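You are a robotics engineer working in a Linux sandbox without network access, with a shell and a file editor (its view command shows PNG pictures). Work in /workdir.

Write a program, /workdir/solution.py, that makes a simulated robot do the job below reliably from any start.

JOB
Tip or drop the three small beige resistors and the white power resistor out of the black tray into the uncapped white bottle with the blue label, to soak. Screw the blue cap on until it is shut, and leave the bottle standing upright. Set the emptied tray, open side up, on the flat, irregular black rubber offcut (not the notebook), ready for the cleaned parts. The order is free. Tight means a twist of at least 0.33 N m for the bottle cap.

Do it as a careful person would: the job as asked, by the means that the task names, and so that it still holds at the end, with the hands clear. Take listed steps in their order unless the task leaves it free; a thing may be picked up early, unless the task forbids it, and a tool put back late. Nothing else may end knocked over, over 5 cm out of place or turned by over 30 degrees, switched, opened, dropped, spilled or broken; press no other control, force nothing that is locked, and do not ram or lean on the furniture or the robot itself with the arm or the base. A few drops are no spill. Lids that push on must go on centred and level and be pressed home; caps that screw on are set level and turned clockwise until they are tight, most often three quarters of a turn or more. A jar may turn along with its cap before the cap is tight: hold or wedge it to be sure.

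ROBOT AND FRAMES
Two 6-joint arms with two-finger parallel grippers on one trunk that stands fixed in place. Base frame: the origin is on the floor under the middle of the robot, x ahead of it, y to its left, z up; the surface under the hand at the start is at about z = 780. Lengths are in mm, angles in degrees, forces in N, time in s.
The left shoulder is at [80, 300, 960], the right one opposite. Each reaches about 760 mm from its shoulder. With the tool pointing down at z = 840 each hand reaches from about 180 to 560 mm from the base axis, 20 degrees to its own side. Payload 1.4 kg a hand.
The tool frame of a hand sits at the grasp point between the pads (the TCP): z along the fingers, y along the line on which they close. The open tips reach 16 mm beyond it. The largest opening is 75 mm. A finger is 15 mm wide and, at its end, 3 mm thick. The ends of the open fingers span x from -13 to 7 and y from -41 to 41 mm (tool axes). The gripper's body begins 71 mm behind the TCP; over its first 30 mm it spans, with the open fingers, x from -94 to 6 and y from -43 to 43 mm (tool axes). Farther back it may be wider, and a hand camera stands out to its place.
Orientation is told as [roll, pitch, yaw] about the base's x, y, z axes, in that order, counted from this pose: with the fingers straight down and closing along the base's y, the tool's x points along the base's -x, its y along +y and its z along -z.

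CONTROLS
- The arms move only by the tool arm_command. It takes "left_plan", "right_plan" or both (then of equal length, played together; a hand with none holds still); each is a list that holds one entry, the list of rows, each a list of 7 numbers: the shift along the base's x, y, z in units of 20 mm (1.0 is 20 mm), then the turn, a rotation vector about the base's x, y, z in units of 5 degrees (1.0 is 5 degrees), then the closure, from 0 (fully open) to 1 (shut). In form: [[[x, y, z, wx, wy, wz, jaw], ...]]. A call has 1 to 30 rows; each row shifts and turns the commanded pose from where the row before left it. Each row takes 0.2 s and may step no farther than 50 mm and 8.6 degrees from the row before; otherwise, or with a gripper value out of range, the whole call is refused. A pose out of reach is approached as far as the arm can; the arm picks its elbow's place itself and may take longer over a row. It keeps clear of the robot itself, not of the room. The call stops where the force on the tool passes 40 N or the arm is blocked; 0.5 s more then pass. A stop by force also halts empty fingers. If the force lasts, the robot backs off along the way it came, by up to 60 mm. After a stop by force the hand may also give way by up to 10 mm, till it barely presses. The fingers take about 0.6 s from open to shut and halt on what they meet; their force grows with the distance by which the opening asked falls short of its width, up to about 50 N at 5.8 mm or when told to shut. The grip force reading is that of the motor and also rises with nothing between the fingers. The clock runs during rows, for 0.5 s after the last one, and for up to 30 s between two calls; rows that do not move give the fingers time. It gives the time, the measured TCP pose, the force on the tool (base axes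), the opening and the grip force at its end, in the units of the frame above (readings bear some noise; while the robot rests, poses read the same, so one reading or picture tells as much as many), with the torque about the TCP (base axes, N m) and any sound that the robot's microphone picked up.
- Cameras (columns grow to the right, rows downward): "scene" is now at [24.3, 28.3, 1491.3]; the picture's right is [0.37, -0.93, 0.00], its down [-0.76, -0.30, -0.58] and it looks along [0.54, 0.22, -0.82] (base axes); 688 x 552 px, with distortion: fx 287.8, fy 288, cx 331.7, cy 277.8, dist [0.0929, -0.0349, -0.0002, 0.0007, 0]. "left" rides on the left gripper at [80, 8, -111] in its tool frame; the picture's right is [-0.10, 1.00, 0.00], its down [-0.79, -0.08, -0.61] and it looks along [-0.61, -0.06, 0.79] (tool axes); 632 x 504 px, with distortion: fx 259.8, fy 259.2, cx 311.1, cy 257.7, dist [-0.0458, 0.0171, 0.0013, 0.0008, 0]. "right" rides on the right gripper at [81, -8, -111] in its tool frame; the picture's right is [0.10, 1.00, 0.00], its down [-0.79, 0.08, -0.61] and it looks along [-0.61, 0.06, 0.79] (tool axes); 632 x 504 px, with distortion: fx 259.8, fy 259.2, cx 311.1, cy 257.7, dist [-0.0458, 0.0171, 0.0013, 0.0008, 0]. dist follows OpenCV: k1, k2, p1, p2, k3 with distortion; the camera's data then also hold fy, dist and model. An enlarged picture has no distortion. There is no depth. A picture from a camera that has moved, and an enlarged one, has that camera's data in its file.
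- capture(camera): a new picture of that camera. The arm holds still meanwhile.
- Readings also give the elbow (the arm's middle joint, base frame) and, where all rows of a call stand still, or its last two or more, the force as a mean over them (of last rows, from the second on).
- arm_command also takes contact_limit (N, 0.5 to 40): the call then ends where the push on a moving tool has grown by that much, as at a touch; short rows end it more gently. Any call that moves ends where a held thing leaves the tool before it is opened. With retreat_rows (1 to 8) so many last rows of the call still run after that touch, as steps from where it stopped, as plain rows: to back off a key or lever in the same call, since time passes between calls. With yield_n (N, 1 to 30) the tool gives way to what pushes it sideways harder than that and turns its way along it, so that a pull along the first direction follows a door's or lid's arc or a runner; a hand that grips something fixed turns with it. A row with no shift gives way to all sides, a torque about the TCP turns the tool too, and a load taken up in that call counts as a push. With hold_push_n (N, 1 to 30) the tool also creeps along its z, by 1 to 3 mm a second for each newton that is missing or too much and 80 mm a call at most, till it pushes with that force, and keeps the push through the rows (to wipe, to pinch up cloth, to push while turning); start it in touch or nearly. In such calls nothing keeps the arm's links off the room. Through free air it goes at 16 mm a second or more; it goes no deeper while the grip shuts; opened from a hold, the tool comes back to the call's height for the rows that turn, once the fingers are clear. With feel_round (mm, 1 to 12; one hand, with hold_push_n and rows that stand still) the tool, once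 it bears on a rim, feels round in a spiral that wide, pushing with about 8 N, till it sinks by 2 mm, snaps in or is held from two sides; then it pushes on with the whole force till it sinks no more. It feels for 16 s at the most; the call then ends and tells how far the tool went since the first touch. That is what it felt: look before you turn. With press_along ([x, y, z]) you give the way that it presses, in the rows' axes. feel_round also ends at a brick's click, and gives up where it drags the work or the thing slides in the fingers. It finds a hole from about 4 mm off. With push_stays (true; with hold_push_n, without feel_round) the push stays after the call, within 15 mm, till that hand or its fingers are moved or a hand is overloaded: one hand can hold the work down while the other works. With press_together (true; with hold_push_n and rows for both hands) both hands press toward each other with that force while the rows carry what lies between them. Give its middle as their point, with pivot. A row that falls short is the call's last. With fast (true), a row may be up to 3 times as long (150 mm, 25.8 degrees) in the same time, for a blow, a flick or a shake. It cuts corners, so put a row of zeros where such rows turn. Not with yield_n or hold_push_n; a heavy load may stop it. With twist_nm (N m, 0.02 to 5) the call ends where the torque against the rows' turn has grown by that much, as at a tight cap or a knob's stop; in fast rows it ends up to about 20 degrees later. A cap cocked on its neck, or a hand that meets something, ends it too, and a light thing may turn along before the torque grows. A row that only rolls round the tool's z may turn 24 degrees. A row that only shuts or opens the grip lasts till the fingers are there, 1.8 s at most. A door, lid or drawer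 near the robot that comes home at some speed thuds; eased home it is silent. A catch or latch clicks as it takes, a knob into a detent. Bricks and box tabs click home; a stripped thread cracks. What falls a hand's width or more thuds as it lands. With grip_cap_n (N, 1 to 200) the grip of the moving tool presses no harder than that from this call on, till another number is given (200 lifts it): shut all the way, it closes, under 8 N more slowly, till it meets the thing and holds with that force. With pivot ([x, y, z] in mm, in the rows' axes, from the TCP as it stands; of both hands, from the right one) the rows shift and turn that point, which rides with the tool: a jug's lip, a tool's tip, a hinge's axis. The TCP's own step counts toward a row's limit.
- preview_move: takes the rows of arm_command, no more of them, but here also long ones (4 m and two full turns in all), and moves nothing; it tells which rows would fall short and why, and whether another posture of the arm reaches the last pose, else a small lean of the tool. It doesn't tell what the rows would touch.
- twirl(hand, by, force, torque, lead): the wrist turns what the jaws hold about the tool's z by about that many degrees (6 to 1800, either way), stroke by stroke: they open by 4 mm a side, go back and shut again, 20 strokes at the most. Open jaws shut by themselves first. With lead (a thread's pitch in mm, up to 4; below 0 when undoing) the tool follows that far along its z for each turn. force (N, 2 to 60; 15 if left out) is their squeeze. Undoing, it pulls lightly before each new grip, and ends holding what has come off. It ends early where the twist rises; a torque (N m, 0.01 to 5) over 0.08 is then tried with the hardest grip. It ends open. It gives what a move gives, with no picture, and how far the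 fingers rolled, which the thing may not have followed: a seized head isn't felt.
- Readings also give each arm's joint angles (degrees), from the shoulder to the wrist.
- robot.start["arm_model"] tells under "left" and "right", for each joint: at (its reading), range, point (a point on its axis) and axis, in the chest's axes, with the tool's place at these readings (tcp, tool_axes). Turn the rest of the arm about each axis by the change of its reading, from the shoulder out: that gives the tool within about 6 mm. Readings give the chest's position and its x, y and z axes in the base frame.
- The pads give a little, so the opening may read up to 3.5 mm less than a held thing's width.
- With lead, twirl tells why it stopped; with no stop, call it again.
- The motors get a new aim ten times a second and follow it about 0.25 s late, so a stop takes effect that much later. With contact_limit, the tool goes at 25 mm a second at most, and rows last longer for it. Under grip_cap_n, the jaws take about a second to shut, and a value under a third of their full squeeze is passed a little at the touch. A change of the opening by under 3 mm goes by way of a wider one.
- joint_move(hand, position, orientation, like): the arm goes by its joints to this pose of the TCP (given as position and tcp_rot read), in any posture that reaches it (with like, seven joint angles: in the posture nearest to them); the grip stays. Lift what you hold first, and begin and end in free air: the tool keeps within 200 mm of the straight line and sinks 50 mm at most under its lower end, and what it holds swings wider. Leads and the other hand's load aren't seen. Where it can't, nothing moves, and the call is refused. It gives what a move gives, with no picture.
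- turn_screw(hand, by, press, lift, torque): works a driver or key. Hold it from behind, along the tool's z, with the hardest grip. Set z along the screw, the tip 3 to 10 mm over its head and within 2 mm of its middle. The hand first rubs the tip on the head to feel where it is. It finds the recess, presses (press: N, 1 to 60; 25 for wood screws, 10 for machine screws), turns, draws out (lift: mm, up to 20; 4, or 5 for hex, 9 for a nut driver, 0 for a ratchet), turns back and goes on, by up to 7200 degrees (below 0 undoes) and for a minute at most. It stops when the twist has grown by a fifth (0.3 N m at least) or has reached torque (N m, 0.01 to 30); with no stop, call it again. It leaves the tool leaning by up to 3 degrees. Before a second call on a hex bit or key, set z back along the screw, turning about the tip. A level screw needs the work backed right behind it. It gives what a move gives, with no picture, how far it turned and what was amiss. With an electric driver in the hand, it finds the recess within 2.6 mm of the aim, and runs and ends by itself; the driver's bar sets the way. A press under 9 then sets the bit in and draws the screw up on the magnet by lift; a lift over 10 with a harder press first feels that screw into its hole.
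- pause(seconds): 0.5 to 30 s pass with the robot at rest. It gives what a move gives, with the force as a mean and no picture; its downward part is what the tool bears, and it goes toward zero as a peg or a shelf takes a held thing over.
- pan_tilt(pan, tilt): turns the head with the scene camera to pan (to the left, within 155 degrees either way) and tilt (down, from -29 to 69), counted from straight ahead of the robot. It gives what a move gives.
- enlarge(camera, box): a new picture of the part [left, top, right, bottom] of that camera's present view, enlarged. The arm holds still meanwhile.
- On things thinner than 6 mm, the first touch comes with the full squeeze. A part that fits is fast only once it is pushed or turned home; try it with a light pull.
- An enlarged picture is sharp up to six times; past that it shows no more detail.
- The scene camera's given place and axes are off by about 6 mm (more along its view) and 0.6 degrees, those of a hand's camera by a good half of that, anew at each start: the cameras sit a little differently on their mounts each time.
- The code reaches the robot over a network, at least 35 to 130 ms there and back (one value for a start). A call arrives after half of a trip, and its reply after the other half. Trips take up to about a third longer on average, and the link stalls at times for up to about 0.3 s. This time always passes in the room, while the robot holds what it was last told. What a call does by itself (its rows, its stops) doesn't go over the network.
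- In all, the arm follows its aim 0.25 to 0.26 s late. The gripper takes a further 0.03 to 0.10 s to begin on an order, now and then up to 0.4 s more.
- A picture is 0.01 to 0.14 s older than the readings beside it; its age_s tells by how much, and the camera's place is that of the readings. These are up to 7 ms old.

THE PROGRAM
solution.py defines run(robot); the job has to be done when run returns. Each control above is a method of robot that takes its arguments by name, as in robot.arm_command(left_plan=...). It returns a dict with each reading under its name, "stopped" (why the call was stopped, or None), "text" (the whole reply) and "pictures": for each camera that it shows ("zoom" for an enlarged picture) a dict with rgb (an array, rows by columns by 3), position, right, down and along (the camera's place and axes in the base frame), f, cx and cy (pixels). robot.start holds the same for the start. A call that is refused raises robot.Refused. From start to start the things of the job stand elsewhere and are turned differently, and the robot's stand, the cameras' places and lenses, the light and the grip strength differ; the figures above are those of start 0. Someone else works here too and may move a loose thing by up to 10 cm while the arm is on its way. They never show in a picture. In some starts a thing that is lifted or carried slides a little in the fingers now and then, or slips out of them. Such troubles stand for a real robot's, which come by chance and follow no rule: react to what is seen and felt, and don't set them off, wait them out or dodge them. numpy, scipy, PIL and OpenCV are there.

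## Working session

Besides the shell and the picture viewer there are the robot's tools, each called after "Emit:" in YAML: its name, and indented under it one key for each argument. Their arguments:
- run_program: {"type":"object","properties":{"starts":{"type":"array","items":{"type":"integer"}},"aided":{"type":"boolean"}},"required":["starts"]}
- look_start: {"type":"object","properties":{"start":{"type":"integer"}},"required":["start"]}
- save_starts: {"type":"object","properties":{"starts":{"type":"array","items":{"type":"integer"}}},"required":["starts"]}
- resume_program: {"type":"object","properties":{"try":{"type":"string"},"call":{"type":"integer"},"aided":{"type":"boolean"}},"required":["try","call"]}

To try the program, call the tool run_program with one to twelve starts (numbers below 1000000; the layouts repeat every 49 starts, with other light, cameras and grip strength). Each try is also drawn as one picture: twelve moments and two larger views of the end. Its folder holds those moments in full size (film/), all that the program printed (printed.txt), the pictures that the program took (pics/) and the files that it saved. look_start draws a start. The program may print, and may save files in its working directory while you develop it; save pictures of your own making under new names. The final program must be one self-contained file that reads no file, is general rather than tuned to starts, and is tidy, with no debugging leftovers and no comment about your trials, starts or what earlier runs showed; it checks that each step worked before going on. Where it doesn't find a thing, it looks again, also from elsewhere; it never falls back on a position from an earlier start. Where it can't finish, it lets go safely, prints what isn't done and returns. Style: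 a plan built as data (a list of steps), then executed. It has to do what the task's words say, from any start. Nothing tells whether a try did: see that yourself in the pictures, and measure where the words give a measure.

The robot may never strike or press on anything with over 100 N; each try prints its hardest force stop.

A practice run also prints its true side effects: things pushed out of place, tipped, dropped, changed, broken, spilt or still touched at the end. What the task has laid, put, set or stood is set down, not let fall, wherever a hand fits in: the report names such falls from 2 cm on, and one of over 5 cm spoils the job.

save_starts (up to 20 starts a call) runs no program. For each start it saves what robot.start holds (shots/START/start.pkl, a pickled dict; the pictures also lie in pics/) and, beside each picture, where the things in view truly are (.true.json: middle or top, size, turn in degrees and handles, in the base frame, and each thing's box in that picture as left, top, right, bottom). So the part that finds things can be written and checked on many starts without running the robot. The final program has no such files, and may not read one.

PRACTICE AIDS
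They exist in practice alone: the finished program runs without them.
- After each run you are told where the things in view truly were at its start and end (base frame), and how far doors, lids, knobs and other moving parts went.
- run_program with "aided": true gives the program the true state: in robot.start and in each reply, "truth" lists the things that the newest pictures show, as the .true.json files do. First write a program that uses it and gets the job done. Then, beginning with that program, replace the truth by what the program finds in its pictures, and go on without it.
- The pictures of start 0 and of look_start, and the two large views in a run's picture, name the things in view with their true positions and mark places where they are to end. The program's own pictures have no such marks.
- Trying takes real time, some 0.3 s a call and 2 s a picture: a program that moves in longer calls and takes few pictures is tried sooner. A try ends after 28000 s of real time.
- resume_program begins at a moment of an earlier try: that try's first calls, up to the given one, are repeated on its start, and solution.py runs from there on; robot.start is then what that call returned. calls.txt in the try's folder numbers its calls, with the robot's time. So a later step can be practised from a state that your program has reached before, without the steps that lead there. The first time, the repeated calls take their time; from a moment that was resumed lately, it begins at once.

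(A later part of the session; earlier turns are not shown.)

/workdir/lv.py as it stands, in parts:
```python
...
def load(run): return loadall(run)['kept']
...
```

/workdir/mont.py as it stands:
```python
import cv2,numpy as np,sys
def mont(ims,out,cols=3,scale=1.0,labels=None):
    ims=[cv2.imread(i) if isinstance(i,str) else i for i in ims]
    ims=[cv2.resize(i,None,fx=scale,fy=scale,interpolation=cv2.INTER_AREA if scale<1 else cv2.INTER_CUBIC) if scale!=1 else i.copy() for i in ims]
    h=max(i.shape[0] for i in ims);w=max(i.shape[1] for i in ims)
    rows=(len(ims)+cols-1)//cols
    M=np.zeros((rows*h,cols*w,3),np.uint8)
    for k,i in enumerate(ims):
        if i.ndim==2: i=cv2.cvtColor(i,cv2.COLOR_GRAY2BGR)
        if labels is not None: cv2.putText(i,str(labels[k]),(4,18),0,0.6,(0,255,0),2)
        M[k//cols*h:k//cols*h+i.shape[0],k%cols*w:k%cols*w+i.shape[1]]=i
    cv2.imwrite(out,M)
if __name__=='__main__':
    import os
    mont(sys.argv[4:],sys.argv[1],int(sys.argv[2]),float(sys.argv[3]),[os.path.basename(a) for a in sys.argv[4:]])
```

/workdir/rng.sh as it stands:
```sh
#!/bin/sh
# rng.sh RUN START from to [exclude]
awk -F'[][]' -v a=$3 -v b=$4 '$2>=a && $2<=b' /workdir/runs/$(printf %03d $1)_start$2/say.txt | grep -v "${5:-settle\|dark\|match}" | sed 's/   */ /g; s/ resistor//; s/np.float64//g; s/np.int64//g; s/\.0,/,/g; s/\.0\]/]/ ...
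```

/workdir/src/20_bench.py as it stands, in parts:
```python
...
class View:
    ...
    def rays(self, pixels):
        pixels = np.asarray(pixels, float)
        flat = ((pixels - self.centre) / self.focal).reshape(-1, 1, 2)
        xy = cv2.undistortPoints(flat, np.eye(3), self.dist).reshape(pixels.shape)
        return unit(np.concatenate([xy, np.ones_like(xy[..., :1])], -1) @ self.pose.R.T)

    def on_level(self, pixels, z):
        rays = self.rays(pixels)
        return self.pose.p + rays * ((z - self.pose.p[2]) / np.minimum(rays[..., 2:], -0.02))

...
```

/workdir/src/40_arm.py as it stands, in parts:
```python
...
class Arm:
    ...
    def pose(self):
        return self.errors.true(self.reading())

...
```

```bash
cd /workdir && cat src/58_bottle.py src/60_resistors.py src/70_cap.py src/80_tray.py src/90_plan.py
```

```text
# ---------------------------------------------------------------- the bottle's place

TRAY_SEAT = Pose([-8.0, 9.0, OFFCUT_HEIGHT + 1])  # where the offcut has most rubber under the tray


def reach_margin(hand, point, nearest, farthest):
    radius = apart(point, arm_base(hand))
    return min(radius - nearest, farthest - radius)


def bottle_margin(cell, bottle):
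    """By how many mm the bottle's place suits the work of both hands and keeps off the other things."""
    pairs = [min(reach_margin(holder, bottle.p, 470, 700), reach_margin(turner, bottle.p, 270, 490))
             for holder, turner in (("left", "right"), ("right", "left"))]
    margins = [max(pairs)]
    for name, distance in (("cap", 95), ("tray", 190)):
        if name in cell.places:
            margins.append(apart(cell.places[name].p, bottle.p) - distance)
    return min(*margins, margin_to_offcut(cell, bottle))


def margin_to_offcut(cell, bottle):
    out = abs((cell.places["offcut"] @ TRAY_SEAT).local(bottle.p)[:2]) - TRAY_HALF
    return np.linalg.norm(out.clip(0)) - Bottle.RADIUS - 25


def move_bottle(cell, suits):
    bottle = cell.places["bottle"]
    cell.bottle_home = cell.bottle_home or bottle
    relocate(cell, Thing(cell.shapes["bottle"], bottle), suits)


def handy_bottle(cell):
    """Finds the bottle; where it stands badly for the work, moves it first."""
    if bottle_margin(cell, cell.find("bottle")) < 0:
        move_bottle(cell, lambda goal: bottle_margin(cell, goal) > 14)
        cell.find("bottle")
    return cell.places["bottle"]


def bring_bottle_back(cell):
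    move_bottle(cell, lambda goal: apart(goal.p, cell.bottle_home.p) < 28)


def bottle_is_back(cell):
    """The bottle stands upright, and near where it stood unless that place is needed for the tray."""
    bottle, home = cell.find("bottle"), cell.bottle_home
    return home is None or apart(bottle.p, home.p) < 42 or margin_to_offcut(cell, home) < -10


# ---------------------------------------------------------------- the resistors

RESISTOR_COUNT = 4


def strays_seen(cell, camera):
    """Resistors among the specks that were not on the bench when it was mapped."""
    wide = cell.wide_view(camera)
    specks = Bench(cell.bench_tiles() if camera == "scene" else [wide]).specks()
    new = np.minimum(*(np.linalg.norm(each, axis=-1) for each in (specks, specks - cell.bench.specks()))) > 0.09
    new &= cell.bench.top & ~np.any([cell.bench.behind(wide, corners) for corners in cell.standing(1)], 0)
    spots = [Bench.LOW + cells.mean(0).round() for cells in blobs(morph(morph(new, cv2.MORPH_CLOSE, 2), cv2.MORPH_OPEN, 3), 120, 1800)]
    for spot in sorted(spots, key=lambda each: sum(apart(each, cell.places[name].p) for name in ("tray", "bottle")))[:6]:
        grid = level_grid(spot - 45, [91, 91], BENCH_Z + RESISTOR_TOP)
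        view = keep("stray", cell.close_view(camera, grid.reshape(-1, 3)))
        found = resistors_among(view, grid, cell.bench.read(new, view.on_level(view.project(grid), BENCH_Z)))
        if found:
            return found
    return []


def loose_resistors(cell):
    """The resistors in the tray or, where some are unaccounted for once it is empty, those beside it."""
    tray = cell.find("tray")
    found = resistors_in(keep("res", cell.close_view("scene", surroundings(TRAY, tray, 10))), tray)
    if found or cell.soaking >= RESISTOR_COUNT:
        return found
    return cell.search(partial(strays_seen, cell), cell.find("bottle").p)


def pick_choices(cell, resistor, others):
    """Arms and upright grips that can take a resistor to the bottle, each with its ease and its fingers' room."""
    (kind, pose), bottle = resistor, cell.places["bottle"]
    opening = HOLDS[kind].opening
    return [(ease(arm, [pose @ grip], opening, bottle), finger_room(pose @ grip, opening, others), arm, grip)
            for arm, grip in product(cell.arms.values(), upright_grips(kind))
            if reach_margin(arm.name, bottle.p, 380, 730) > 0 and reach_margin(arm.name, pose.p, 185, 600) > 0]


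def can_pick(cell, resistors, least):
    return all(any(choice[0] > least for choice in pick_choices(cell, each, [])) for each in resistors)


def bring_within_reach(cell, resistors):
    """Moves the tray, or a resistor that lies beside it, to where a hand can pick."""
    tray, stray = cell.places["tray"], resistors[0]
    if (abs(tray.local(stray.pose.p)[:2]) > TRAY_HALF).any():
        relocate(cell, stray, lambda goal: can_pick(cell, [Thing(stray.shape, goal)], 14))
        return

    def suits(goal):
        return can_pick(cell, [Thing(kind, goal @ tray.inverse() @ pose) for kind, pose in resistors], 14)

    relocate(cell, Thing(TRAY, tray), suits, resistors)


def over_mouth(arm, heading, height, bottle):
    """The tool's pose that holds its resistor upright with the body's lower end this high over the mouth."""
    kind, held = arm.load
    axis = held.R[:, 0] * np.sign(held.R[0, 0])
    R = bottle.R @ tool(heading - bottle.yaw, 90) @ about(1, np.degrees(np.arctan2(axis[2], axis[0])))
    return Pose(bottle.at((Bottle.HEIGHT + height) * UP) - R @ (held.p + axis * kind.body / 2), R)


def drop_into_bottle(cell, arm):
    bottle = cell.spot("scene", "bottle") or cell.places["bottle"]
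    radial = bearing(bottle.p - arm_base(arm.name))
    heading = radial + max((0, 15, -15, 30, -30, 45, -45),
                           key=lambda aside: min(arm.slack(over_mouth(arm, radial + aside, 15, bottle)), 15))
    waiting = over_mouth(arm, heading, 35, bottle)
    back = toward(bearing(arm.pose().p - bottle.p))
    for distance in (150, 40):
        if arm.slack(waiting.moved(distance * back)) > 3:
            cell.travel(arm, waiting.moved(distance * back), step=25)
    bottle = arm.gauge(BOTTLE, bottle, 14)
    for _ in range(3):
        bottle = line_up(arm, bottle, partial(over_mouth, arm, heading, 15), 2.5)
        bottle = line_up(arm, bottle, partial(over_mouth, arm, heading, 3), 1.0, load_in_view=False)
        arm.go(over_mouth(arm, heading, -5.5, bottle), step=4, in_touch=True)
        bottle = arm.gauge(BOTTLE, bottle, 4)
        off = arm.pose().way_to(over_mouth(arm, heading, -5.5, bottle))
        note("off in", off, arm.width()); compare(arm, bottle)
        if off[2] > -2.5 and np.linalg.norm(off[:2]) < 3.5:
            arm.withdraw()
            return
    raise Failed(f"the {arm.load.shape.name} does not go into the bottle's mouth")


def soak_next_resistor(cell):
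    """Drops one more resistor into the bottle, or makes it possible to."""
    handy_bottle(cell)
    resistors = cell.loose
    choices = [(min(margin, 15) + 4 * min(room, 4), resistor, arm, grip) for resistor in resistors
               for margin, room, arm, grip in pick_choices(cell, resistor, [each for each in resistors if each is not resistor])
               if margin > 7]
    if not can_pick(cell, resistors, 7):
        bring_within_reach(cell, sorted(resistors, key=lambda each: can_pick(cell, [each], 7)))
        return
    _, resistor, arm, grip = max(choices, key=lambda choice: choice[0])
    take(cell, arm, resistor, grip)
    arm.go(arm.pose().raised(30), step=8)
    if not arm.check_load():
        raise Failed(f"the {resistor.shape.name} is not seen between the fingers")
    drop_into_bottle(cell, arm)
    cell.soaking += 1


def resistors_are_soaking(cell):
    cell.loose = loose_resistors(cell)
    note("LOOSE", cell.loose, cell.soaking)
    return not cell.loose


# ---------------------------------------------------------------- the cap

CAP_SEAT = Bottle.HEIGHT - 8.5  # height of the cap's foot when it lies loose on the thread
CAP_TRAVEL = 2.8  # how far the thread draws it down
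STROKE = 70
TIGHT_READING = 0.65  # N m: the 0.33 that is asked, the joints' friction and a reserve
Stance = namedtuple("Stance", "holder hold_heading turner lean first_heading")


def over_neck(arm, yaw, height, bottle):
    return bottle @ Pose((Bottle.HEIGHT + height) * UP, about(2, yaw)) @ arm.load.pose.inverse()


def cap_on_neck(cell, camera, bottle):
    """The cap's pose in the bottle's frame if it is seen on the neck, else None."""
    seat = bottle @ Pose(CAP_SEAT * UP)
    view = cell.close_view(camera, surroundings(CAP, seat, 12))
    fit = best_fit(view, CAP, seat, [1.5, 1.5, 3, 3, 3, 0] if camera == "scene" else [0.7, 0.7, 3, 2, 2, 0])
    note("   on neck", camera, bottle.inverse() @ fit.pose, fit.support); tnote("bottle")
    keep("cap", view, fit=fit.pose, support=fit.support)
    return bottle.inverse() @ fit.pose if fit.support > 0.35 else None


def lay_cap_on(cell):
    bottle, hold, choices = cell.places["bottle"], HOLDS[CAP], []
    askew = cap_on_neck(cell, "scene", bottle)
    cap = bottle @ askew if askew else cell.find("cap")
    bottle = bottle if askew else handy_bottle(cell)
    for arm in cell.arms.values():
        at_neck = [(lean_of(grip), ease(arm, [bottle.raised(CAP_SEAT) @ grip], hold.opening, None)) for grip in hold.grips]
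        for grip in hold.grips:
            margin = min(ease(arm, [cap @ grip], hold.opening, None if askew else bottle),
                         max(slack for lean, slack in at_neck if abs(lean - lean_of(grip)) < 1))
            choices += [(min(margin, 22) - 0.1 * lean_of(grip), arm, grip)] * bool(margin > 6)
    if not choices:
        raise Failed("no hand has room to take the cap")
    _, arm, grip = max(choices, key=lambda choice: choice[0])
    note("CAP grip", _, arm.name, grip)
    take(cell, arm, Thing(CAP, cap), grip)
    arm.go(arm.pose().raised(45))
    arm.check_load()
    yaw = max(HEADINGS, key=lambda each: ease(arm, [over_neck(arm, each, -10, bottle)], hold.opening, None))
    cell.travel(arm, over_neck(arm, yaw, 35, bottle), step=25)
    bottle = arm.gauge(BOTTLE, bottle, 12)
    bottle = line_up(arm, bottle, partial(over_neck, arm, yaw, 6), 1.0)
    arm.go(over_neck(arm, yaw, CAP_SEAT - Bottle.HEIGHT, bottle), step=3, in_touch=True)
    note('z', arm.pose().way_to(over_neck(arm, yaw, 0, bottle))); compare(arm, bottle)
    arm.withdraw()
    cap = cap_on_neck(cell, arm.name, arm.gauge(CAPPED_BOTTLE, bottle, 6))
    if not (cap and cap.p[2] < CAP_SEAT + 3 and angle_between(cap.R[:, 2], UP) < 6):
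        raise Failed("the cap does not sit level on the neck")
    cell.cap_seated = True


def cap_is_on(cell):
    if cap_on_neck(cell, "scene", cell.find("bottle")):
        cell.shapes["bottle"] = CAPPED_BOTTLE
        cell.places.pop("cap", None)
    else:
        cell.shapes["bottle"] = BOTTLE
        cell.cap_seated = cell.cap_tight = False
    return cell.cap_seated


def body_grip(bottle, heading, back=0.0):
    return Pose(bottle.at(99 * UP) + 0.3 * back * UP - (8 + back) * toward(heading), tool(heading, 82))


def cap_grip(bottle, heading, lean):
    return pinch(bottle.at((CAP_SEAT + (CAP_HEIGHT - CAP_TRAVEL) / 2) * UP), heading, lean, 10.0)


def screwing_stance(cell, bottle):
    """Which hand holds the bottle and which turns the cap, and from where, so that they keep clear of each other."""
    best, most, headings = None, 0.0, np.arange(0, 360, 10)
    for holder, lean in product(cell.arms.values(), (25, 35, 45)):
        turner = cell.other(holder)
        grips = [cap_grip(bottle, heading, lean) for heading in headings]
        slack = np.array([turner.slack(grip, grip.raised(30)) for grip in grips])
        centres, radii = balls_at(turner.name, [joints_for(turner.name, grip) for grip in grips], HOLDS[CAP].opening)
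        for heading in bearing(bottle.p - arm_base(holder.name)) + np.arange(-60, 61, 7.5):
            hold = body_grip(bottle, heading)
            room = (gap_to_arm(centres, holder.name, hold, 2 * Bottle.RADIUS) - radii).min(1)
            margin = np.minimum(np.minimum(slack, holder.slack(hold, body_grip(bottle, heading, 80))) - 4, room + 2)
            margin = np.min([np.roll(margin, k) for k in range(STROKE // 10 + 1)], 0)
            if margin.max() > most:
                best, most = Stance(holder, heading, turner, lean, headings[margin.argmax()]), margin.max()
    note("STANCE", most, best and (best.holder.name, best.hold_heading, best.lean, best.first_heading))
    if best is None:
        raise Failed("the two hands have no room at the bottle")
    return best


def hold_bottle(cell, arm, bottle, heading):
    arm.jaws(FULL_OPENING)
    cell.travel(arm, body_grip(bottle, heading, 80))
    bottle = arm.gauge(CAPPED_BOTTLE, bottle, 14)
    for back in (35, 0):
        arm.way_out = FULL_OPENING, body_grip(bottle, heading, 80).p - body_grip(bottle, heading, back).p
        arm.go(body_grip(bottle, heading, back), step=8)
        arm.settle(body_grip(bottle, heading, back), 1.0, 1.5, tries=3)
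        bottle = arm.gauge(CAPPED_BOTTLE, bottle, 5)
        arm.settle(body_grip(bottle, heading, back), 1.0, 1.5, tries=3)
    arm.jaws(0, grip_cap_n=6)
    arm.jaws(0, grip_cap_n=40)
    note("held", arm.width()); tnote("bottle")
    if abs(arm.width() - 2 * Bottle.RADIUS) > 4:
        raise Failed(f"the fingers shut to {arm.width():.1f} mm instead of holding the bottle")


def turn_one_stroke(stance, bottle):
    """Turns the gripped cap clockwise, feeling the twist after each few degrees; tells whether it got tight."""
    arm = stance.turner
    for heading in stance.first_heading - np.linspace(0, STROKE, 11)[1:]:
        arm.must_play(arm.aims_for([cap_grip(bottle, heading + short, stance.lean) for short in (3.5, 0)]), in_touch=True)
        note("   T", arm.reads("torque")[2], stance.holder.reads("torque")[2])
        if arm.reads("torque")[2] > TIGHT_READING and stance.holder.reads("torque")[2] < -TIGHT_READING / 2:
            return True
    return False


def tighten_cap(cell):
    bottle = handy_bottle(cell)
    stance = screwing_stance(cell, bottle)
    arm, opening = stance.turner, HOLDS[CAP].opening

    def grip(turned=0.0):
        return cap_grip(bottle, stance.first_heading - turned, stance.lean)

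    hold_bottle(cell, stance.holder, bottle, stance.hold_heading)
    arm.jaws(opening)
    cell.travel(arm, grip().raised(30))
    bottle = arm.gauge(CAPPED_BOTTLE, bottle, 10)
    arm.way_out = opening, 30 * UP
    arm.go(grip(), step=6)
    for _ in range(16):
        bottle = arm.gauge(CAPPED_BOTTLE, bottle, 5)
        arm.settle(grip(), 1.0, 1.0, tries=3)
        arm.jaws(0, grip_cap_n=200)
        if not is_holding(arm, CAP):
            raise Failed(f"the fingers shut to {arm.width():.1f} mm instead of holding the cap")
        tight = turn_one_stroke(stance, bottle)
        tnote("bottle")
        if tight:
            break
        arm.jaws(opening)
        arm.must_play(arm.aims_for([grip(STROKE * (1 - share)) for share in eased(12, 3)]))
    else:
        raise Failed("the cap turns without getting tight")
    arm.must_play([pose_at(arm.name, arm.angles() + arm.droop)], in_touch=True)
    arm.withdraw()
    cap = cap_on_neck(cell, arm.name, arm.gauge(CAPPED_BOTTLE, bottle, 8))
    cell.park(arm)
    stance.holder.withdraw()
    if cap is None or cap.p[2] > CAP_SEAT - CAP_TRAVEL / 3:
        raise Failed("the cap resists but has not come down the thread")
    cell.cap_tight = True


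def cap_is_tight(cell):
    return cell.cap_tight and cap_is_on(cell)


# ---------------------------------------------------------------- the tray

def set_tray_on_offcut(cell):
    tray, bottle, seat = Thing(TRAY, cell.places["tray"]), cell.find("bottle"), cell.places["offcut"] @ TRAY_SEAT
    if margin_to_offcut(cell, bottle) < -10:
        move_bottle(cell, lambda goal: margin_to_offcut(cell, goal) > 14)
    elif not carry(cell, tray, [Pose(seat.p, about(2, seat.yaw + yaw)) for yaw in (0, 180)]):
        relocate(cell, tray, lambda goal: apart(goal.p, WORK_MIDDLE) < apart(tray.pose.p, WORK_MIDDLE) - 40)


def tray_is_on_offcut(cell):
    tray, seat = cell.find("tray"), cell.find("offcut") @ TRAY_SEAT
    note("   SEAT", seat.inverse() @ tray)
    return apart(tray.p, seat.p) < 10 and abs(wrap(tray.yaw - seat.yaw, 180)) < 10


# ---------------------------------------------------------------- the plan

Step = namedtuple("Step", "aim act is_done tries steps_back", defaults=[0])


def survey(cell):
    if cell.bench is None:
        cell.clear_the_view()
        cell.map_bench()
    for name, arm in cell.arms.items():
        if not arm.errors.samples:
            cell.calibrate(name)
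    for name in cell.shapes:
        cell.find(name)


def is_surveyed(cell):
    return cell.places.keys() == cell.shapes.keys()


PLAN = [
    Step("find the things and calibrate the hands", survey, is_surveyed, 3),
    Step("drop the resistors into the bottle", soak_next_resistor, resistors_are_soaking, 14),
    Step("lay the cap on the bottle", lay_cap_on, cap_is_on, 5),
    Step("screw the cap tight", tighten_cap, cap_is_tight, 4, steps_back=1),
    Step("set the tray on the rubber offcut", set_tray_on_offcut, tray_is_on_offcut, 6),
    Step("leave the bottle upright where it stood", bring_bottle_back, bottle_is_back, 4),
]


def make_safe(cell):
    """Sets down what the hands hold and draws them back, the upper hand first."""
    for arm in sorted(cell.arms.values(), key=lambda each: -each.pose().p[2]):
        for _ in range(3):
            try:
                if arm.load and is_holding(arm, arm.load.shape):
                    put_back(cell, arm)
                arm.withdraw()
                cell.park(arm)
                break
            except Failed as why:
                print(f"While drawing back: {why}.")
                note("SAFE", why)


def run(robot):
    """Checks and acts in turn, and goes on to the next step only once this one is seen to be done."""
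    cell, tries_left, at = Cell(robot), [step.tries for step in PLAN], 0
    while at < len(PLAN) and tries_left[at] >= 0:
        step, steps_back = PLAN[at], 0
        try:
            if step.is_done(cell):
                at += 1
                continue
            if tries_left[at]:
                note("ACT", step.aim)
                step.act(cell)
        except Failed as why:
            print(f"Trying to {step.aim}: {why}.")
            note("FAILED", why)
            make_safe(cell)
            steps_back = step.steps_back
        tries_left[at] -= 1
        at -= steps_back
    print("Done." if at == len(PLAN) else "Not done: " + "; ".join(step.aim for step in PLAN[at:]) + ".")
```

```bash
cd /workdir && cat src/dev.py lv.py hist.py lk.py
```

```text
import pickle, time as _time
np.set_printoptions(precision=1, suppress=True, linewidth=200)
Pose.__repr__ = lambda s: f"<{s.p} x{s.R[:,0].round(2).tolist()} z{s.R[:,2].round(2).tolist()}>"
Solid.__repr__ = lambda s: s.name
_LOG = []
_KEPT = []
_DROP = []
def note(*a):
    with open('say.txt', 'a') as f: print(f"[{len(_LOG)}]", *([_time.strftime('%H:%M:%S'), round(_time.process_time())] if a[0] in ('ACT', 'END') else []), *[round(float(x), 2) if isinstance(x, (float, np.floating)) else x for x in a], file=f)
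def keep(name, view=None, **extra):
    d = dict(name=name, call=len(_LOG))
    if view is not None: d['view'] = dict(view.__dict__, pose=(view.pose.p, view.pose.R), rgb=cv2.imencode('.png', view.rgb)[1], covered=cv2.imencode('.png', view.covered)[1])
    d.update({k: (('pose', v.p, v.R) if isinstance(v, Pose) else v) for k, v in extra.items()})
    _KEPT.append(d)
    return view
def truth(*names):
    for n, kw, r in reversed(_LOG):
        if 'truth' in r: return [t for t in r['truth'] if any(k in t['name'] for k in names)]
    return []
def tnote(*names): note('   TRUTH', [(t['name'][:7], t['centre'], t['yaw'], t['tilt']) for t in truth(*names)])
class Logged:
    def __init__(s, robot): s._r = robot; s.start = robot.start; s.Refused = robot.Refused
    def __getattr__(s, name):
        def f(**kw):
            forced = name == 'arm_command' and _DROP and _DROP.pop(0)
            if forced:
                key = [k for k in kw if k.endswith('_plan')][0]; rows = kw[key][0]; n = int(forced * len(rows))
                kw[key] = [(rows[:n] + [r[:6] + [0.35] for r in (rows + [[0] * 7] * 3)[n:n + 3]])[:30]]
            r = getattr(s._r, name)(**kw)
            if forced: r = dict(s._r.arm_command(**{key: [[[0] * 6 + [1]]]}), stopped='forced drop')
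            _LOG.append((name, kw, {k: v for k, v in r.items() if k != 'pictures'}))
            if name not in ('capture', 'enlarge'):
                extra = [l for l in r['text'].split('\n') if not l.startswith(('left_', 'right_', 'chest', 'head', 'time', 'left joints', 'right joints'))]
                if extra or r['stopped']: note('  >>', name, r['stopped'], extra)
            return r
        return f
_run = run
def run(robot):
    try: _run(Logged(robot))
    except Exception:
        import traceback; note(traceback.format_exc()); print(traceback.format_exc()[-200:])
    finally: note('END'); pickle.dump(dict(log=_LOG, kept=_KEPT, truth=robot.start.get('truth')), open('log.pkl', 'wb'))
def compare(arm, bottle):
    B = truth('alcohol bottle'); sh = arm.load.shape; h = arm.pose().R[:, 1]; F = about(2, bearing(h) - 90)
    for t in truth('bottle cap' if sh is CAP else sh.name):
        if t['centre'][2] > 900 and B:
            true = np.array(t['centre']) - B[0]['centre'] - [0, 0, 72.5]; true[2] = t['centre'][2] - 925
            seen = arm.load_pose().at(UP * (7.35 if sh is CAP else 0)) - bottle.at(145 * UP)
            note('   COMPARE', sh.name, 'true', true @ F, 'true-seen', (true - seen) @ F, t['tilt'], B[0]['tilt'])
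FORCE = {}
def _forcing(fn):
    plain, count = globals()[fn], [0]
    def f(cell, *a):
        count[0] += 1
        if not _KEY: _KEY.append([int(t['centre'][0]) for t in cell.rig.robot.start.get('truth') or [] if t['name'] == 'screw tray'] or [0])
        _DROP[:] = FORCE.get((_KEY[0][0], fn, count[0]), [])
        return plain(cell, *a)
    globals()[fn] = f
_KEY = []
_forcing('drop_into_bottle')
import pickle,sys,glob,cv2,os,time
from mont import mont
for _f in sorted(glob.glob('/workdir/src/[1-8]*.py')): exec(compile(open(_f).read(),_f,'exec'))
np.set_printoptions(precision=2,suppress=True,linewidth=200)
Pose.__repr__ = lambda s: f"<{s.p.round(1)} x{s.R[:,0].round(2).tolist()} z{s.R[:,2].round(2).tolist()}>"
VERB=[False]
def note(*a):
    if VERB[0]: print(*a)
def keep(n,v=None,**k): return v
def _lazy(s,k):
    if k in('rgb','covered'): s.__dict__[k]=cv2.imdecode(s.__dict__['_'+k],-1); return s.__dict__[k]
    raise AttributeError(k)
View.__getattr__=_lazy
def rundir(run):
    a=str(run).split('.'); return glob.glob(f'/workdir/runs/{int(a[0]):03d}_'+(f'start{a[1]}' if len(a)>1 else '*'))[0]
def loadall(run):
    D=pickle.load(open(rundir(run)+'/log.pkl','rb'))
    for d in D['kept']:
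        for k,v in list(d.items()):
            if isinstance(v,tuple) and len(v)==3 and isinstance(v[0],str) and v[0]=='pose': d[k]=Pose(v[1],v[2])
        if 'view' in d:
            v=View.__new__(View); v.__dict__=d['view']; v.pose=Pose(*v.pose); d['view']=v
            if v.rgb.ndim<3: v._rgb=v.__dict__.pop('rgb'); v._covered=v.__dict__.pop('covered')
    return D
def load(run): return loadall(run)['kept']
def bgr(v,cover=False):
    im=v.rgb[:,:,::-1].copy()
    if cover: cv2.drawContours(im,cv2.findContours(v.covered,1,1)[0],-1,(0,255,255),1)
    return im
SH={s.name:s for s in[OFFCUT,TRAY,BOTTLE,CAP,SMALL_RESISTOR,POWER_RESISTOR]};SH['capped']=SH['capped bottle']=CAPPED_BOTTLE
if __name__=='__main__':
    L=load(sys.argv[1])
    if len(sys.argv)==2: print(' '.join(f"{i}:{l['name']}" for i,l in enumerate(L)))
    else:
        ks=[int(k) for k in sys.argv[4:]]; ims=[]
        for k in ks:
            im=bgr(L[k]['view'],True)
            for p in L[k].get('marks',[]): cv2.circle(im,tuple(np.rint(p).astype(int).tolist()),1,(0,0,255),-1)
            if 'fit' in L[k]:
                v=L[k]['view'];sh=SH[L[k].get('shape',L[k]['name'])];P=L[k]['fit']
                for p in v.project(P.at(sh.edges(P.local(v.pose.p)).points)): cv2.circle(im,tuple(np.rint(np.clip(p,-999,2000)*16).astype(int).tolist()),10,(0,0,255),-1,cv2.LINE_AA,4)
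            ims.append(im)
        mont(ims,'v/a.png',int(sys.argv[2]),float(sys.argv[3]),[f"{k} {L[k]['name']} {round(L[k].get('support',0),2) or ''}" for k in ks])
from lv import *
# hist.py RUN.START pattern [from to]: prints truth of things when it changes
D=loadall(sys.argv[1]); last=None
a,b=(int(sys.argv[3]),int(sys.argv[4])) if len(sys.argv)>3 else (0,9999)
for i,(n,kw,r) in enumerate(D['log'],1):
    if 'truth' in r and a<=i<=b and (n=='capture' or os.environ.get('ALL')):
        cur=sorted((t['name'][:5],*map(int,t['centre']),int(t['yaw']),t['tilt']) for t in r['truth'] if any(k in t['name'] for k in sys.argv[2].split(',')))
        if cur!=last and cur: print(i,kw.get('camera','')[:1],round(r.get('time_s',0)),' | '.join(' '.join(map(str,c)) for c in cur)); last=cur
from lv import *
L=load(sys.argv[1]); print(' '.join(f"{i}:{l['name']}@{l['call']}" for i,l in enumerate(L) if int(sys.argv[2])<=l['call']<=int(sys.argv[3])))
```

```bash
cd /workdir && W=170 ./rng.sh 18 20 0 60 "settle\|match" | head -50; python lk.py 18.20 0 40; echo; W=150 ./rng.sh 18 10 0 110 | tail -50; python lk.py 18.10 60 110
```

```text
[0] 04:44:05 1 ACT find the things and calibrate the hands
[2] go [ 0.7 -0.7 0.4 -0. -0.2 -0.1]
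[4] go [-1. 0.2 0.5 -0.2 -0.1 0.1]
[14] dark tray [(array([ 216., -517.]), 0.86), (array([ 690., -298.]), 0.55), (array([ 795., -364.]), 0.54), (array([ 699., -340.]), 0.52)]
[15] examine scene tray [-10.3 3.5 10.2 0.1 -0.1 -1.9] 0.37
[16] examine scene tray [-1.4 4.6 6.1 -0. -0. -1.8] 0.32
[17] examine scene tray [-6.2 -2.5 7.4 0. -0.1 -1.5] 0.36
[18] examine scene tray [-12.2 6.7 7.9 0.1 -0.1 -2.1] 0.38
[20] examine scene bottle [-0.3 -7.1 0.1 0.2 -0. 0. ] 0.59
[24] tips left [-0.4 -0.6 -0.5 -0.1 -0.1 0.3] 0.42
[28] tips left [-0.4 -0.6 -0.4 -0.2 -0.1 0.6] 0.57
[28] route left 0 -94.4 [45. 22.3 71.8 70.2 90. 0. ]
[31] fix left [-6.5 3.5 6.5 -0.5 -0.8 2.4]
[31] route left 0 -90.38 [ 65.1 28. 65.8 68.1 106.5 40. ]
[34] fix left [-4.7 -4.1 -5.2 0.3 -0.6 0.3]
[34] route left 0 -55.56 [ 24.5 28.5 64.6 69. 71.5 -45.1]
[37] fix left [-3.5 -1.8 3. 0.1 -0.1 -0.1]
[37] route left 0 -110.22 [24.5 0. 85. 60. 90. 0. ]
[43] tips right [-0. 0.3 0. 0. -0. -0.2] 0.07
[47] tips right [ 0. 0.3 0. 0.1 0. -0.2] 0.07
[47] route right 0 -33.29 [30.6 22.3 71.8 70.2 90. -0. ]
[50] fix right [-9.5 4.9 5.4 3.3 -1.8 -0.8]
[50] route right 0 -28.11 [ 10.1 31. 60.6 72.8 74.2 -44.1]
[53] fix right [-0.8 3.7 -1.1 0. -0. -0.2]
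[53] route right 0 -24.01 [ 50.3 30.4 61.7 72.1 108.6 40.5]
[56] fix right [ 0. 3. 1.1 -0.5 0.6 -0.1]
[56] route right 0 -59.28 [50.3 0. 85. 60. 90. 0. ]
[59] dark tray [(array([ 216., -517.]), 0.86), (array([ 690., -298.]), 0.55), (array([ 795., -364.]), 0.54), (array([ 699., -340.]), 0.52)]
[60] examine scene tray [-1.8 -1.1 0.2 0.1 -0.1 -2. ] 0.41
0:scene@6 1:map@7 2:map@8 3:map@9 4:map@10 5:map@11 6:map@12 7:map@13 8:scene@14 9:tray@15 10:tray@16 11:tray@17 12:tray@18 13:scene@19 14:bottle@20 15:tips@24 16:tips@28 17:wide@31 18:wide@34 19:wide@37

[53] route right 0 -131.03 [ -5.5 22.2 73.3 64.2 105.8 43.2]
[56] fix right [ 0.5 -2.3 0.3 -0.5 0.2 -0.1]
[56] route right 0 -135.32 [-5.5 0. 85. 60. 90. 0. ]
[59] examine scene tray [ 1.1 0.9 0. 0. -0. 2.2] 0.72
[59] found tray <[ 253.1 -390.1 780. ] x[0.99, 0.14, 0] z[-0, -0, 1]>
[61] examine scene bottle [-0.5 -4.4 0.2 0.1 0. 0. ] 0.61
[61] found bottle <[523.4 -99.6 780.2] x[1, 0, -0] z[0, -0, 1]>
[63] examine scene cap [ 7.1 -9.8 0. 0. 0. 0. ] 0.21
[64] examine scene cap [-2.7 -0.2 0.1 -0. -0. 0. ] 1.0
[64] found cap <[ 491.9 -183.8 780.1] x[1, 0, 0] z[-0, 0, 1]>
[66] examine scene offcut [-0. 1.4 0.5 -0. -0.2 2.9] 0.92
[66] found offcut <[ 360. -221.6 780.5] x[0.71, -0.71, 0] z[-0, 0, 1]>
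[68] examine scene tray [ 1.1 0.9 0. 0. -0. 2.2] 0.74
[68] found tray <[ 253.1 -390.1 780. ] x[0.99, 0.14, 0] z[-0, -0, 1]>
[69] power resistor 1.0 Fit(pose=<[ 257.9 -389.4 789. ] x[-0.14, 0.99, 0] z[0, -0, 1]>, support=0.991869918699187)
[69] small resistor 1.0 Fit(pose=<[ 282.7 -385.9 788.5] x[-0.15, 0.99, 0] z[0, -0, 1]>, support=0.984375)
[69] small resistor 1.0 Fit(pose=<[ 208.3 -396.6 788.5] x[-0.14, 0.99, 0] z[0, -0, 1]>, support=0.96875)
[69] small resistor 1.0 Fit(pose=<[ 233.1 -393. 788.5] x[-0.14, 0.99, 0] z[0, -0, 1]>, support=0.9838709677419355)
[69] LOOSE [Thing(shape=power, pose=<[ 257.9 -389.4 789. ] x[-0.14, 0.99, 0] z[0, -0, 1]>), Thing(shape=small resistor, pose=<[ 282.7 -385.9 788.5] x[
[69] 04:48:19 16 ACT drop thes into the bottle
[71] examine scene bottle [-0.5 -4.4 0.2 0.1 0.1 0. ] 0.6
[71] found bottle <[523.4 -99.6 780.2] x[1, 0, -0] z[0, -0, 1]>
[72] CARRY bottle 14.9 right <[ -7.5 0. 146. ] x[-0.87, 0, -0.5] z[0.5, 0, -0.87]> <[475.4 -75.6 780.2] x[1, 0, 0] z[0, 0, 1]>
[73] route right 0 -1.6 [ 25.8 31. 67.2 52.3 100.6 24.4]
[77] fix right [-0.1 -2.8 0.9 -0.6 -0.1 -0.1]
[78] examine right bottle [-0.5 -0.5 0.5 -0. 0.2 0. ] 0.66
[79] go [-1. 1.1 -1.2 0.1 0.1 0.1]
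[81] fix right [ 0.4 0.3 -0.2 -0.2 0. -0.1]
[82] examine right bottle [-0. 0.2 0.8 -0.1 -0.2 0. ] 0.83
[86] go [ 0. -0.4 -3.5 -0.2 0. -0.2]
[86] FAILED the fingers did not get down beside the bottle
[88] route right 0 -3.0 [25.9 0. 85. 60. 90. 0. ]
[92] examine scene tray [ 1.1 0.9 0. 0. -0. 2.2] 0.74
[92] found tray <[ 253.1 -390.1 780. ] x[0.99, 0.14, 0] z[-0, -0, 1]>
[93] power resistor 1.0 Fit(pose=<[ 257.9 -389.4 789. ] x[-0.14, 0.99, 0] z[0, -0, 1]>, support=0.991869918699187)
[93] small resistor 1.0 Fit(pose=<[ 282.7 -385.9 788.5] x[-0.15, 0.99, 0] z[0, -0, 1]>, support=0.984375)
[93] small resistor 1.0 Fit(pose=<[ 208.3 -396.6 788.5] x[-0.14, 0.99, 0] z[0, -0, 1]>, support=0.9375)
[93] small resistor 1.0 Fit(pose=<[ 233.1 -393.1 788.5] x[-0.14, 0.99, 0] z[0, -0, 1]>, support=0.9838709677419355)
[93] LOOSE [Thing(shape=power, pose=<[ 257.9 -389.4 789. ] x[-0.14, 0.99, 0] z[0, -0, 1]>), Thing(shape=small resistor, pose=<[ 282.7 -385.9 788.5] x[
[93] 04:48:57 22 ACT drop thes into the bottle
[95] examine scene bottle [-0.5 -3.9 0.3 0.2 0.1 0. ] 0.65
[95] found bottle <[523.2 -99.6 780.3] x[1, 0, -0] z[0, -0, 1]>
[96] CARRY bottle 14.9 right <[ -5.3 -5.3 146. ] x[-0.61, -0.61, -0.5] z[0.35, 0.35, -0.87]> <[475.2 -75.6 780.3] x[1, 0, 0] z[0, 0, 1]>
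[97] route right 0 -3.0 [ 20.8 30.8 67.6 51.5 75.7 -19.5]
[101] fix right [ 0.3 -1. 0.4 -0.3 -0.2 -0.2]
[102] examine right bottle [-0. -1.1 0.6 -0.3 0.1 -0. ] 0.63
[103] go [-0. 1.2 -0.2 0.2 -0.1 0.5]
[105] fix right [-0.1 -0.1 -0.3 0. -0.1 0.1]
[106] examine right bottle [-0.2 -0.3 0.6 0. -0.1 -0. ] 0.89
[107] go [-0.8 1. -1.8 0.1 -0.1 0.3]
27:scene@60 28:bottle@61 29:scene@62 30:cap@63 31:cap@64 32:scene@65 33:offcut@66 34:scene@67 35:tray@68 36:res@69 37:scene@70 38:bottle@71 39:ground@72 40:wide@77 41:bottle@78 42:wide@81 43:bottle@82 44:scene@91 45:tray@92 46:res@93 47:scene@94 48:bottle@95 49:ground@96 50:wide@101 51:bottle@102 52:wide@105 53:bottle@106
```

```bash
cd /workdir && python lv.py 18.20 3 0.8 8 1 9 && cp v/a.png v/b.png; W=150 ./rng.sh 18 10 110 190 "settle\|dark\|match\|small\|power" | tail -40; python lk.py 18.10 125 190
```

```text
[143] route right 0 -3.0 [-33.7 1.1 135. 42.2 88.8 -40.3]
[146] fix right [-0.5 0.1 0. -0. 0.1 -0. ]
[147] examine right tray [ 0.6 0.5 -0.3 0.1 0. 0.1] 0.66
[148] go [-1. 0.6 -0.7 0.2 0.2 -0.2]
[150] fix right [ 0. 0.2 -0.2 0. 0. 0. ]
[151] examine right tray [ 0. 0.1 -0.2 -0. 0. 0. ] 0.56
[151] FAILED the tray is no longer seen where it was
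[153] route right 0 -3.0 [-33.6 0. 85. 60. 90. 0. ]
[156] examine scene tray [ 1.1 0.9 0. 0. -0. 2.2] 0.73
[156] found tray <[ 253.1 -390.1 780. ] x[0.99, 0.14, 0] z[-0, -0, 1]>
[157] 04:50:43 37 ACT drop thes into the bottle
[159] examine scene bottle [-0.4 -5.7 0.2 0.1 0. 0. ] 0.57
[159] found bottle <[475.6 -73. 780.2] x[1, 0, -0] z[0, -0, 1]>
[160] CARRY tray 16.19 right <[-26.5 -39.5 22. ] x[-1, 0, 0] z[0, 0, -1]> <[ 277.1 -402.1 780. ] x[0.99, 0.14, 0] z[0, 0, 1]>
[161] route right 0 -3.0 [-33.8 1.1 134.9 42.2 88.7 -40.3]
[164] fix right [ 0.3 -0.4 0.2 0. -0. -0. ]
[165] examine right tray [ 0.6 0.3 -0.3 0.1 0.1 0.2] 0.64
[165] FAILED the tray is no longer seen where it was
[165] route right 0 -3.0 [-33.8 0. 85. 60. 90. 0. ]
[168] examine scene tray [ 1.1 0.9 0. 0. -0. 2.2] 0.73
[168] found tray <[ 253.1 -390.1 780. ] x[0.99, 0.14, 0] z[-0, -0, 1]>
[169] 04:51:08 42 ACT drop thes into the bottle
[171] examine scene bottle [-0.3 -5. 0.2 0.1 0. 0. ] 0.59
[171] found bottle <[475.6 -72.9 780.2] x[1, 0, -0] z[0, -0, 1]>
[172] CARRY tray 16.19 right <[-26.5 -39.5 22. ] x[-1, 0, 0] z[0, 0, -1]> <[ 277.1 -402.1 780. ] x[0.99, 0.14, 0] z[0, 0, 1]>
[173] route right 0 -3.0 [-33.7 1.1 135. 42.1 88.7 -40.3]
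[176] fix right [ 0.1 0.1 0.1 0. -0. 0. ]
[177] examine right tray [ 0.6 0.5 -0.3 0.1 0. 0.1] 0.64
[177] FAILED the tray is no longer seen where it was
[177] route right 0 -3.0 [-33.7 0. 85. 60. 90. 0. ]
[180] examine scene tray [ 1.1 0.9 0. 0. -0. 2.2] 0.74
[180] found tray <[ 253.1 -390.1 780. ] x[0.99, 0.14, 0] z[-0, -0, 1]>
[181] 04:51:34 47 ACT drop thes into the bottle
[183] examine scene bottle [-0.2 -5.6 0.2 0.1 -0. 0. ] 0.58
[183] found bottle <[475.7 -73. 780.2] x[1, -0, 0] z[-0, -0, 1]>
[184] CARRY tray 16.19 right <[-26.5 -39.5 22. ] x[-1, 0, 0] z[0, 0, -1]> <[ 277.1 -402.1 780. ] x[0.99, 0.14, 0] z[0, 0, 1]>
[185] route right 0 -3.0 [-33.7 1.1 135. 42.1 88.8 -40.3]
[188] fix right [-0.1 -0. -0.2 0. -0. 0. ]
[189] examine right tray [ 0.6 0.3 -0.3 0.1 0. 0.2] 0.67
[190] go [ 0. 1.5 0.5 -0.1 -0.2 0.1]
57:scene@128 58:bottle@129 59:ground@130 60:wide@134 61:tray@135 62:scene@137 63:tray@138 64:res@139 65:scene@140 66:bottle@141 67:ground@142 68:wide@146 69:tray@147 70:wide@150 71:tray@151 72:scene@155 73:tray@156 74:res@157 75:scene@158 76:bottle@159 77:ground@160 78:wide@164 79:tray@165 80:scene@167 81:tray@168 82:res@169 83:scene@170 84:bottle@171 85:ground@172 86:wide@176 87:tray@177 88:scene@179 89:tray@180 90:res@181 91:scene@182 92:bottle@183 93:ground@184 94:wide@188 95:tray@189
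```

View /workdir/v/b.png

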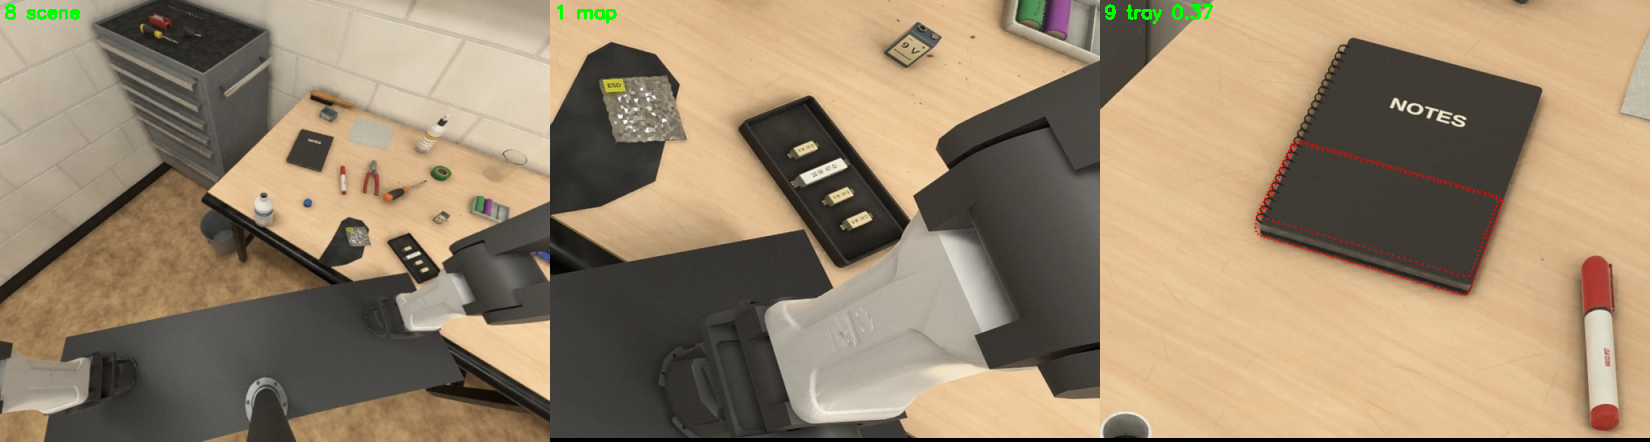

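```bash
cd /workdir && python lv.py 18.20 2 1 12 && cp v/a.png v/b.png; python lv.py 18.10 3 0.9 69 71 73; python - <<'E'
import cv2,numpy as np
a=cv2.imread('v/a.png');b=cv2.imread('v/b.png')[:, :688]
b=cv2.resize(b,(int(b.shape[1]*a.shape[0]/b.shape[0]),a.shape[0]))
cv2.imwrite('v/a.png',np.hstack([a,b]))
E
```

```text
(no output)
```

View /workdir/v/a.png

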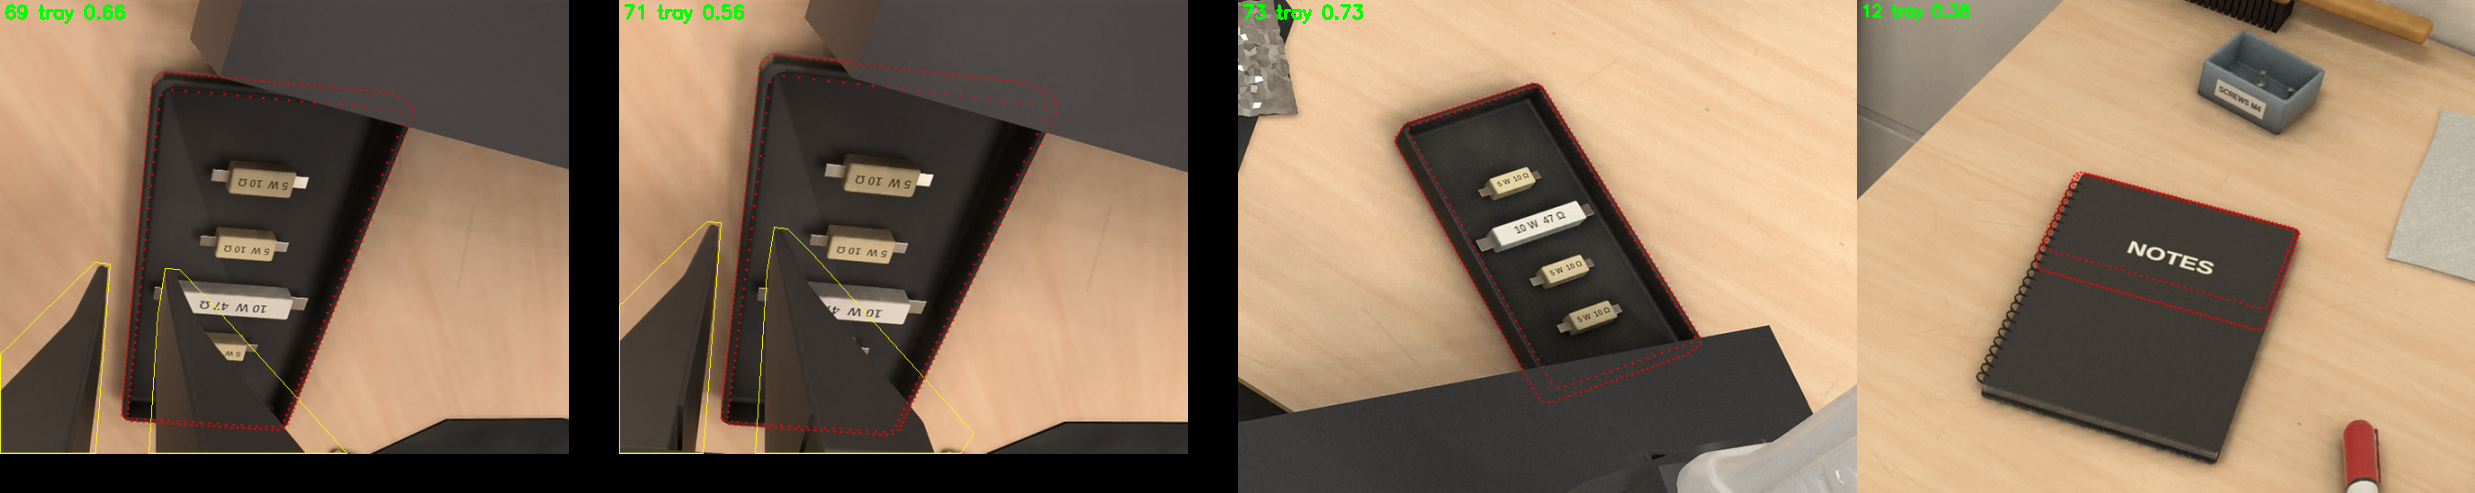

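```bash
cd /workdir && python lv.py 18.10 3 1.0 72 68 70 && python - <<'E'
from lv import *
L=load('18.10')
for k in (72,68,70,73,69,71): print(k,L[k]['view'].pose, L[k]['view'].size)
E
```

```text
72 <[  22.4  -12.3 1485. ] x[-0.18, -0.98, -0.0] z[0.49, -0.09, -0.87]> [688 552]
68 <[ 161.8 -451.6  956.9] x[-0.22, 0.97, -0.01] z[0.6, 0.13, -0.79]> [632 504]
70 <[ 162.7 -451.6  927.5] x[-0.24, 0.97, -0.0] z[0.6, 0.15, -0.79]> [632 504]
73 <[  22.4  -12.3 1485. ] x[-0.18, -0.98, -0.0] z[0.49, -0.09, -0.87]> [688 548]
69 <[ 161.8 -451.6  956.9] x[-0.22, 0.97, -0.01] z[0.6, 0.13, -0.79]> [632 504]
71 <[ 162.7 -451.6  927.5] x[-0.24, 0.97, -0.0] z[0.6, 0.15, -0.79]> [632 504]
```

View /workdir/v/a.png

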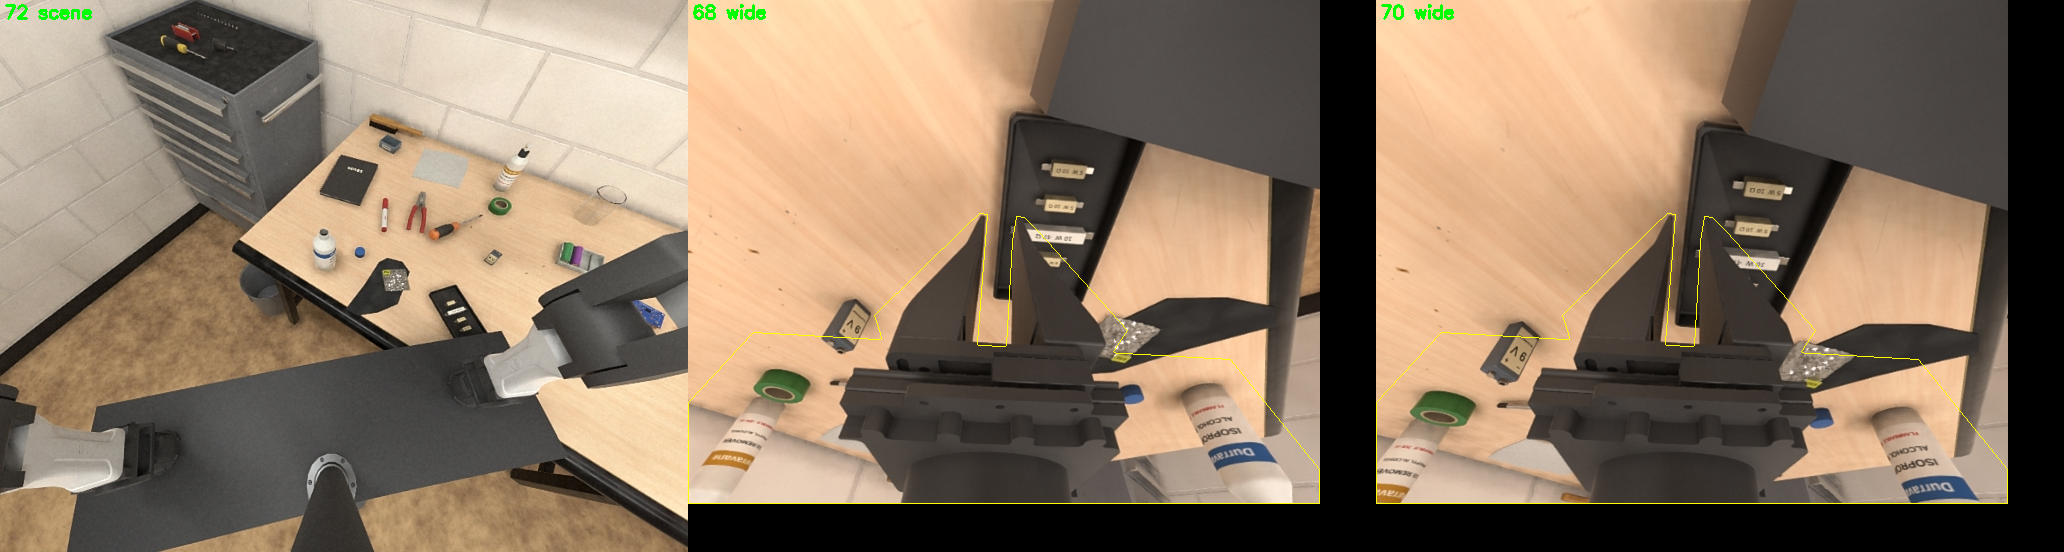

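```bash
cd /workdir && python - <<'E'
from lv import *
L=load('18.10')
def tri(obs):
    A=0;b=0
    for k,px in obs:
        v=L[k]['view'];r=v.rays(px);M=np.eye(3)-np.outer(r,r);A=A+M;b=b+M@v.pose.p
    return np.linalg.solve(A,b)
print(tri([(72,(499,332)),(68,(358,113)),(70,(369,132))]))
print(tri([(68,(358,113)),(70,(369,132))]))
print(tri([(68,(342,97)),(70,(346,107))]))
v=L[72]['view']
for z in (880,890,900): print(z,v.on_level([(499,332),(97,406),(563,457)],z).tolist())
E
```

```text
[ 173.6  -432.14  849.53]
[ 173.97 -432.31  850.65]
[ 172.97 -435.59  817.15]
880 [[165.35468612554783, -412.0204730658251, 880.0], [166.6849376325634, 417.5503041272386, 880.0], [-64.04837127961727, -409.9359662044032, 880.0]]
890 [[162.99179341963358, -405.4135081889806, 890.0], [164.30005724881815, 410.44532439005627, 890.0], [-62.61946935642059, -403.3634560641733, 890.0]]
900 [[160.62890071371933, -398.806543312136, 900.0], [161.91517686507294, 403.34034465287397, 900.0], [-61.1905674332239, -396.79094592394335, 900.0]]
```

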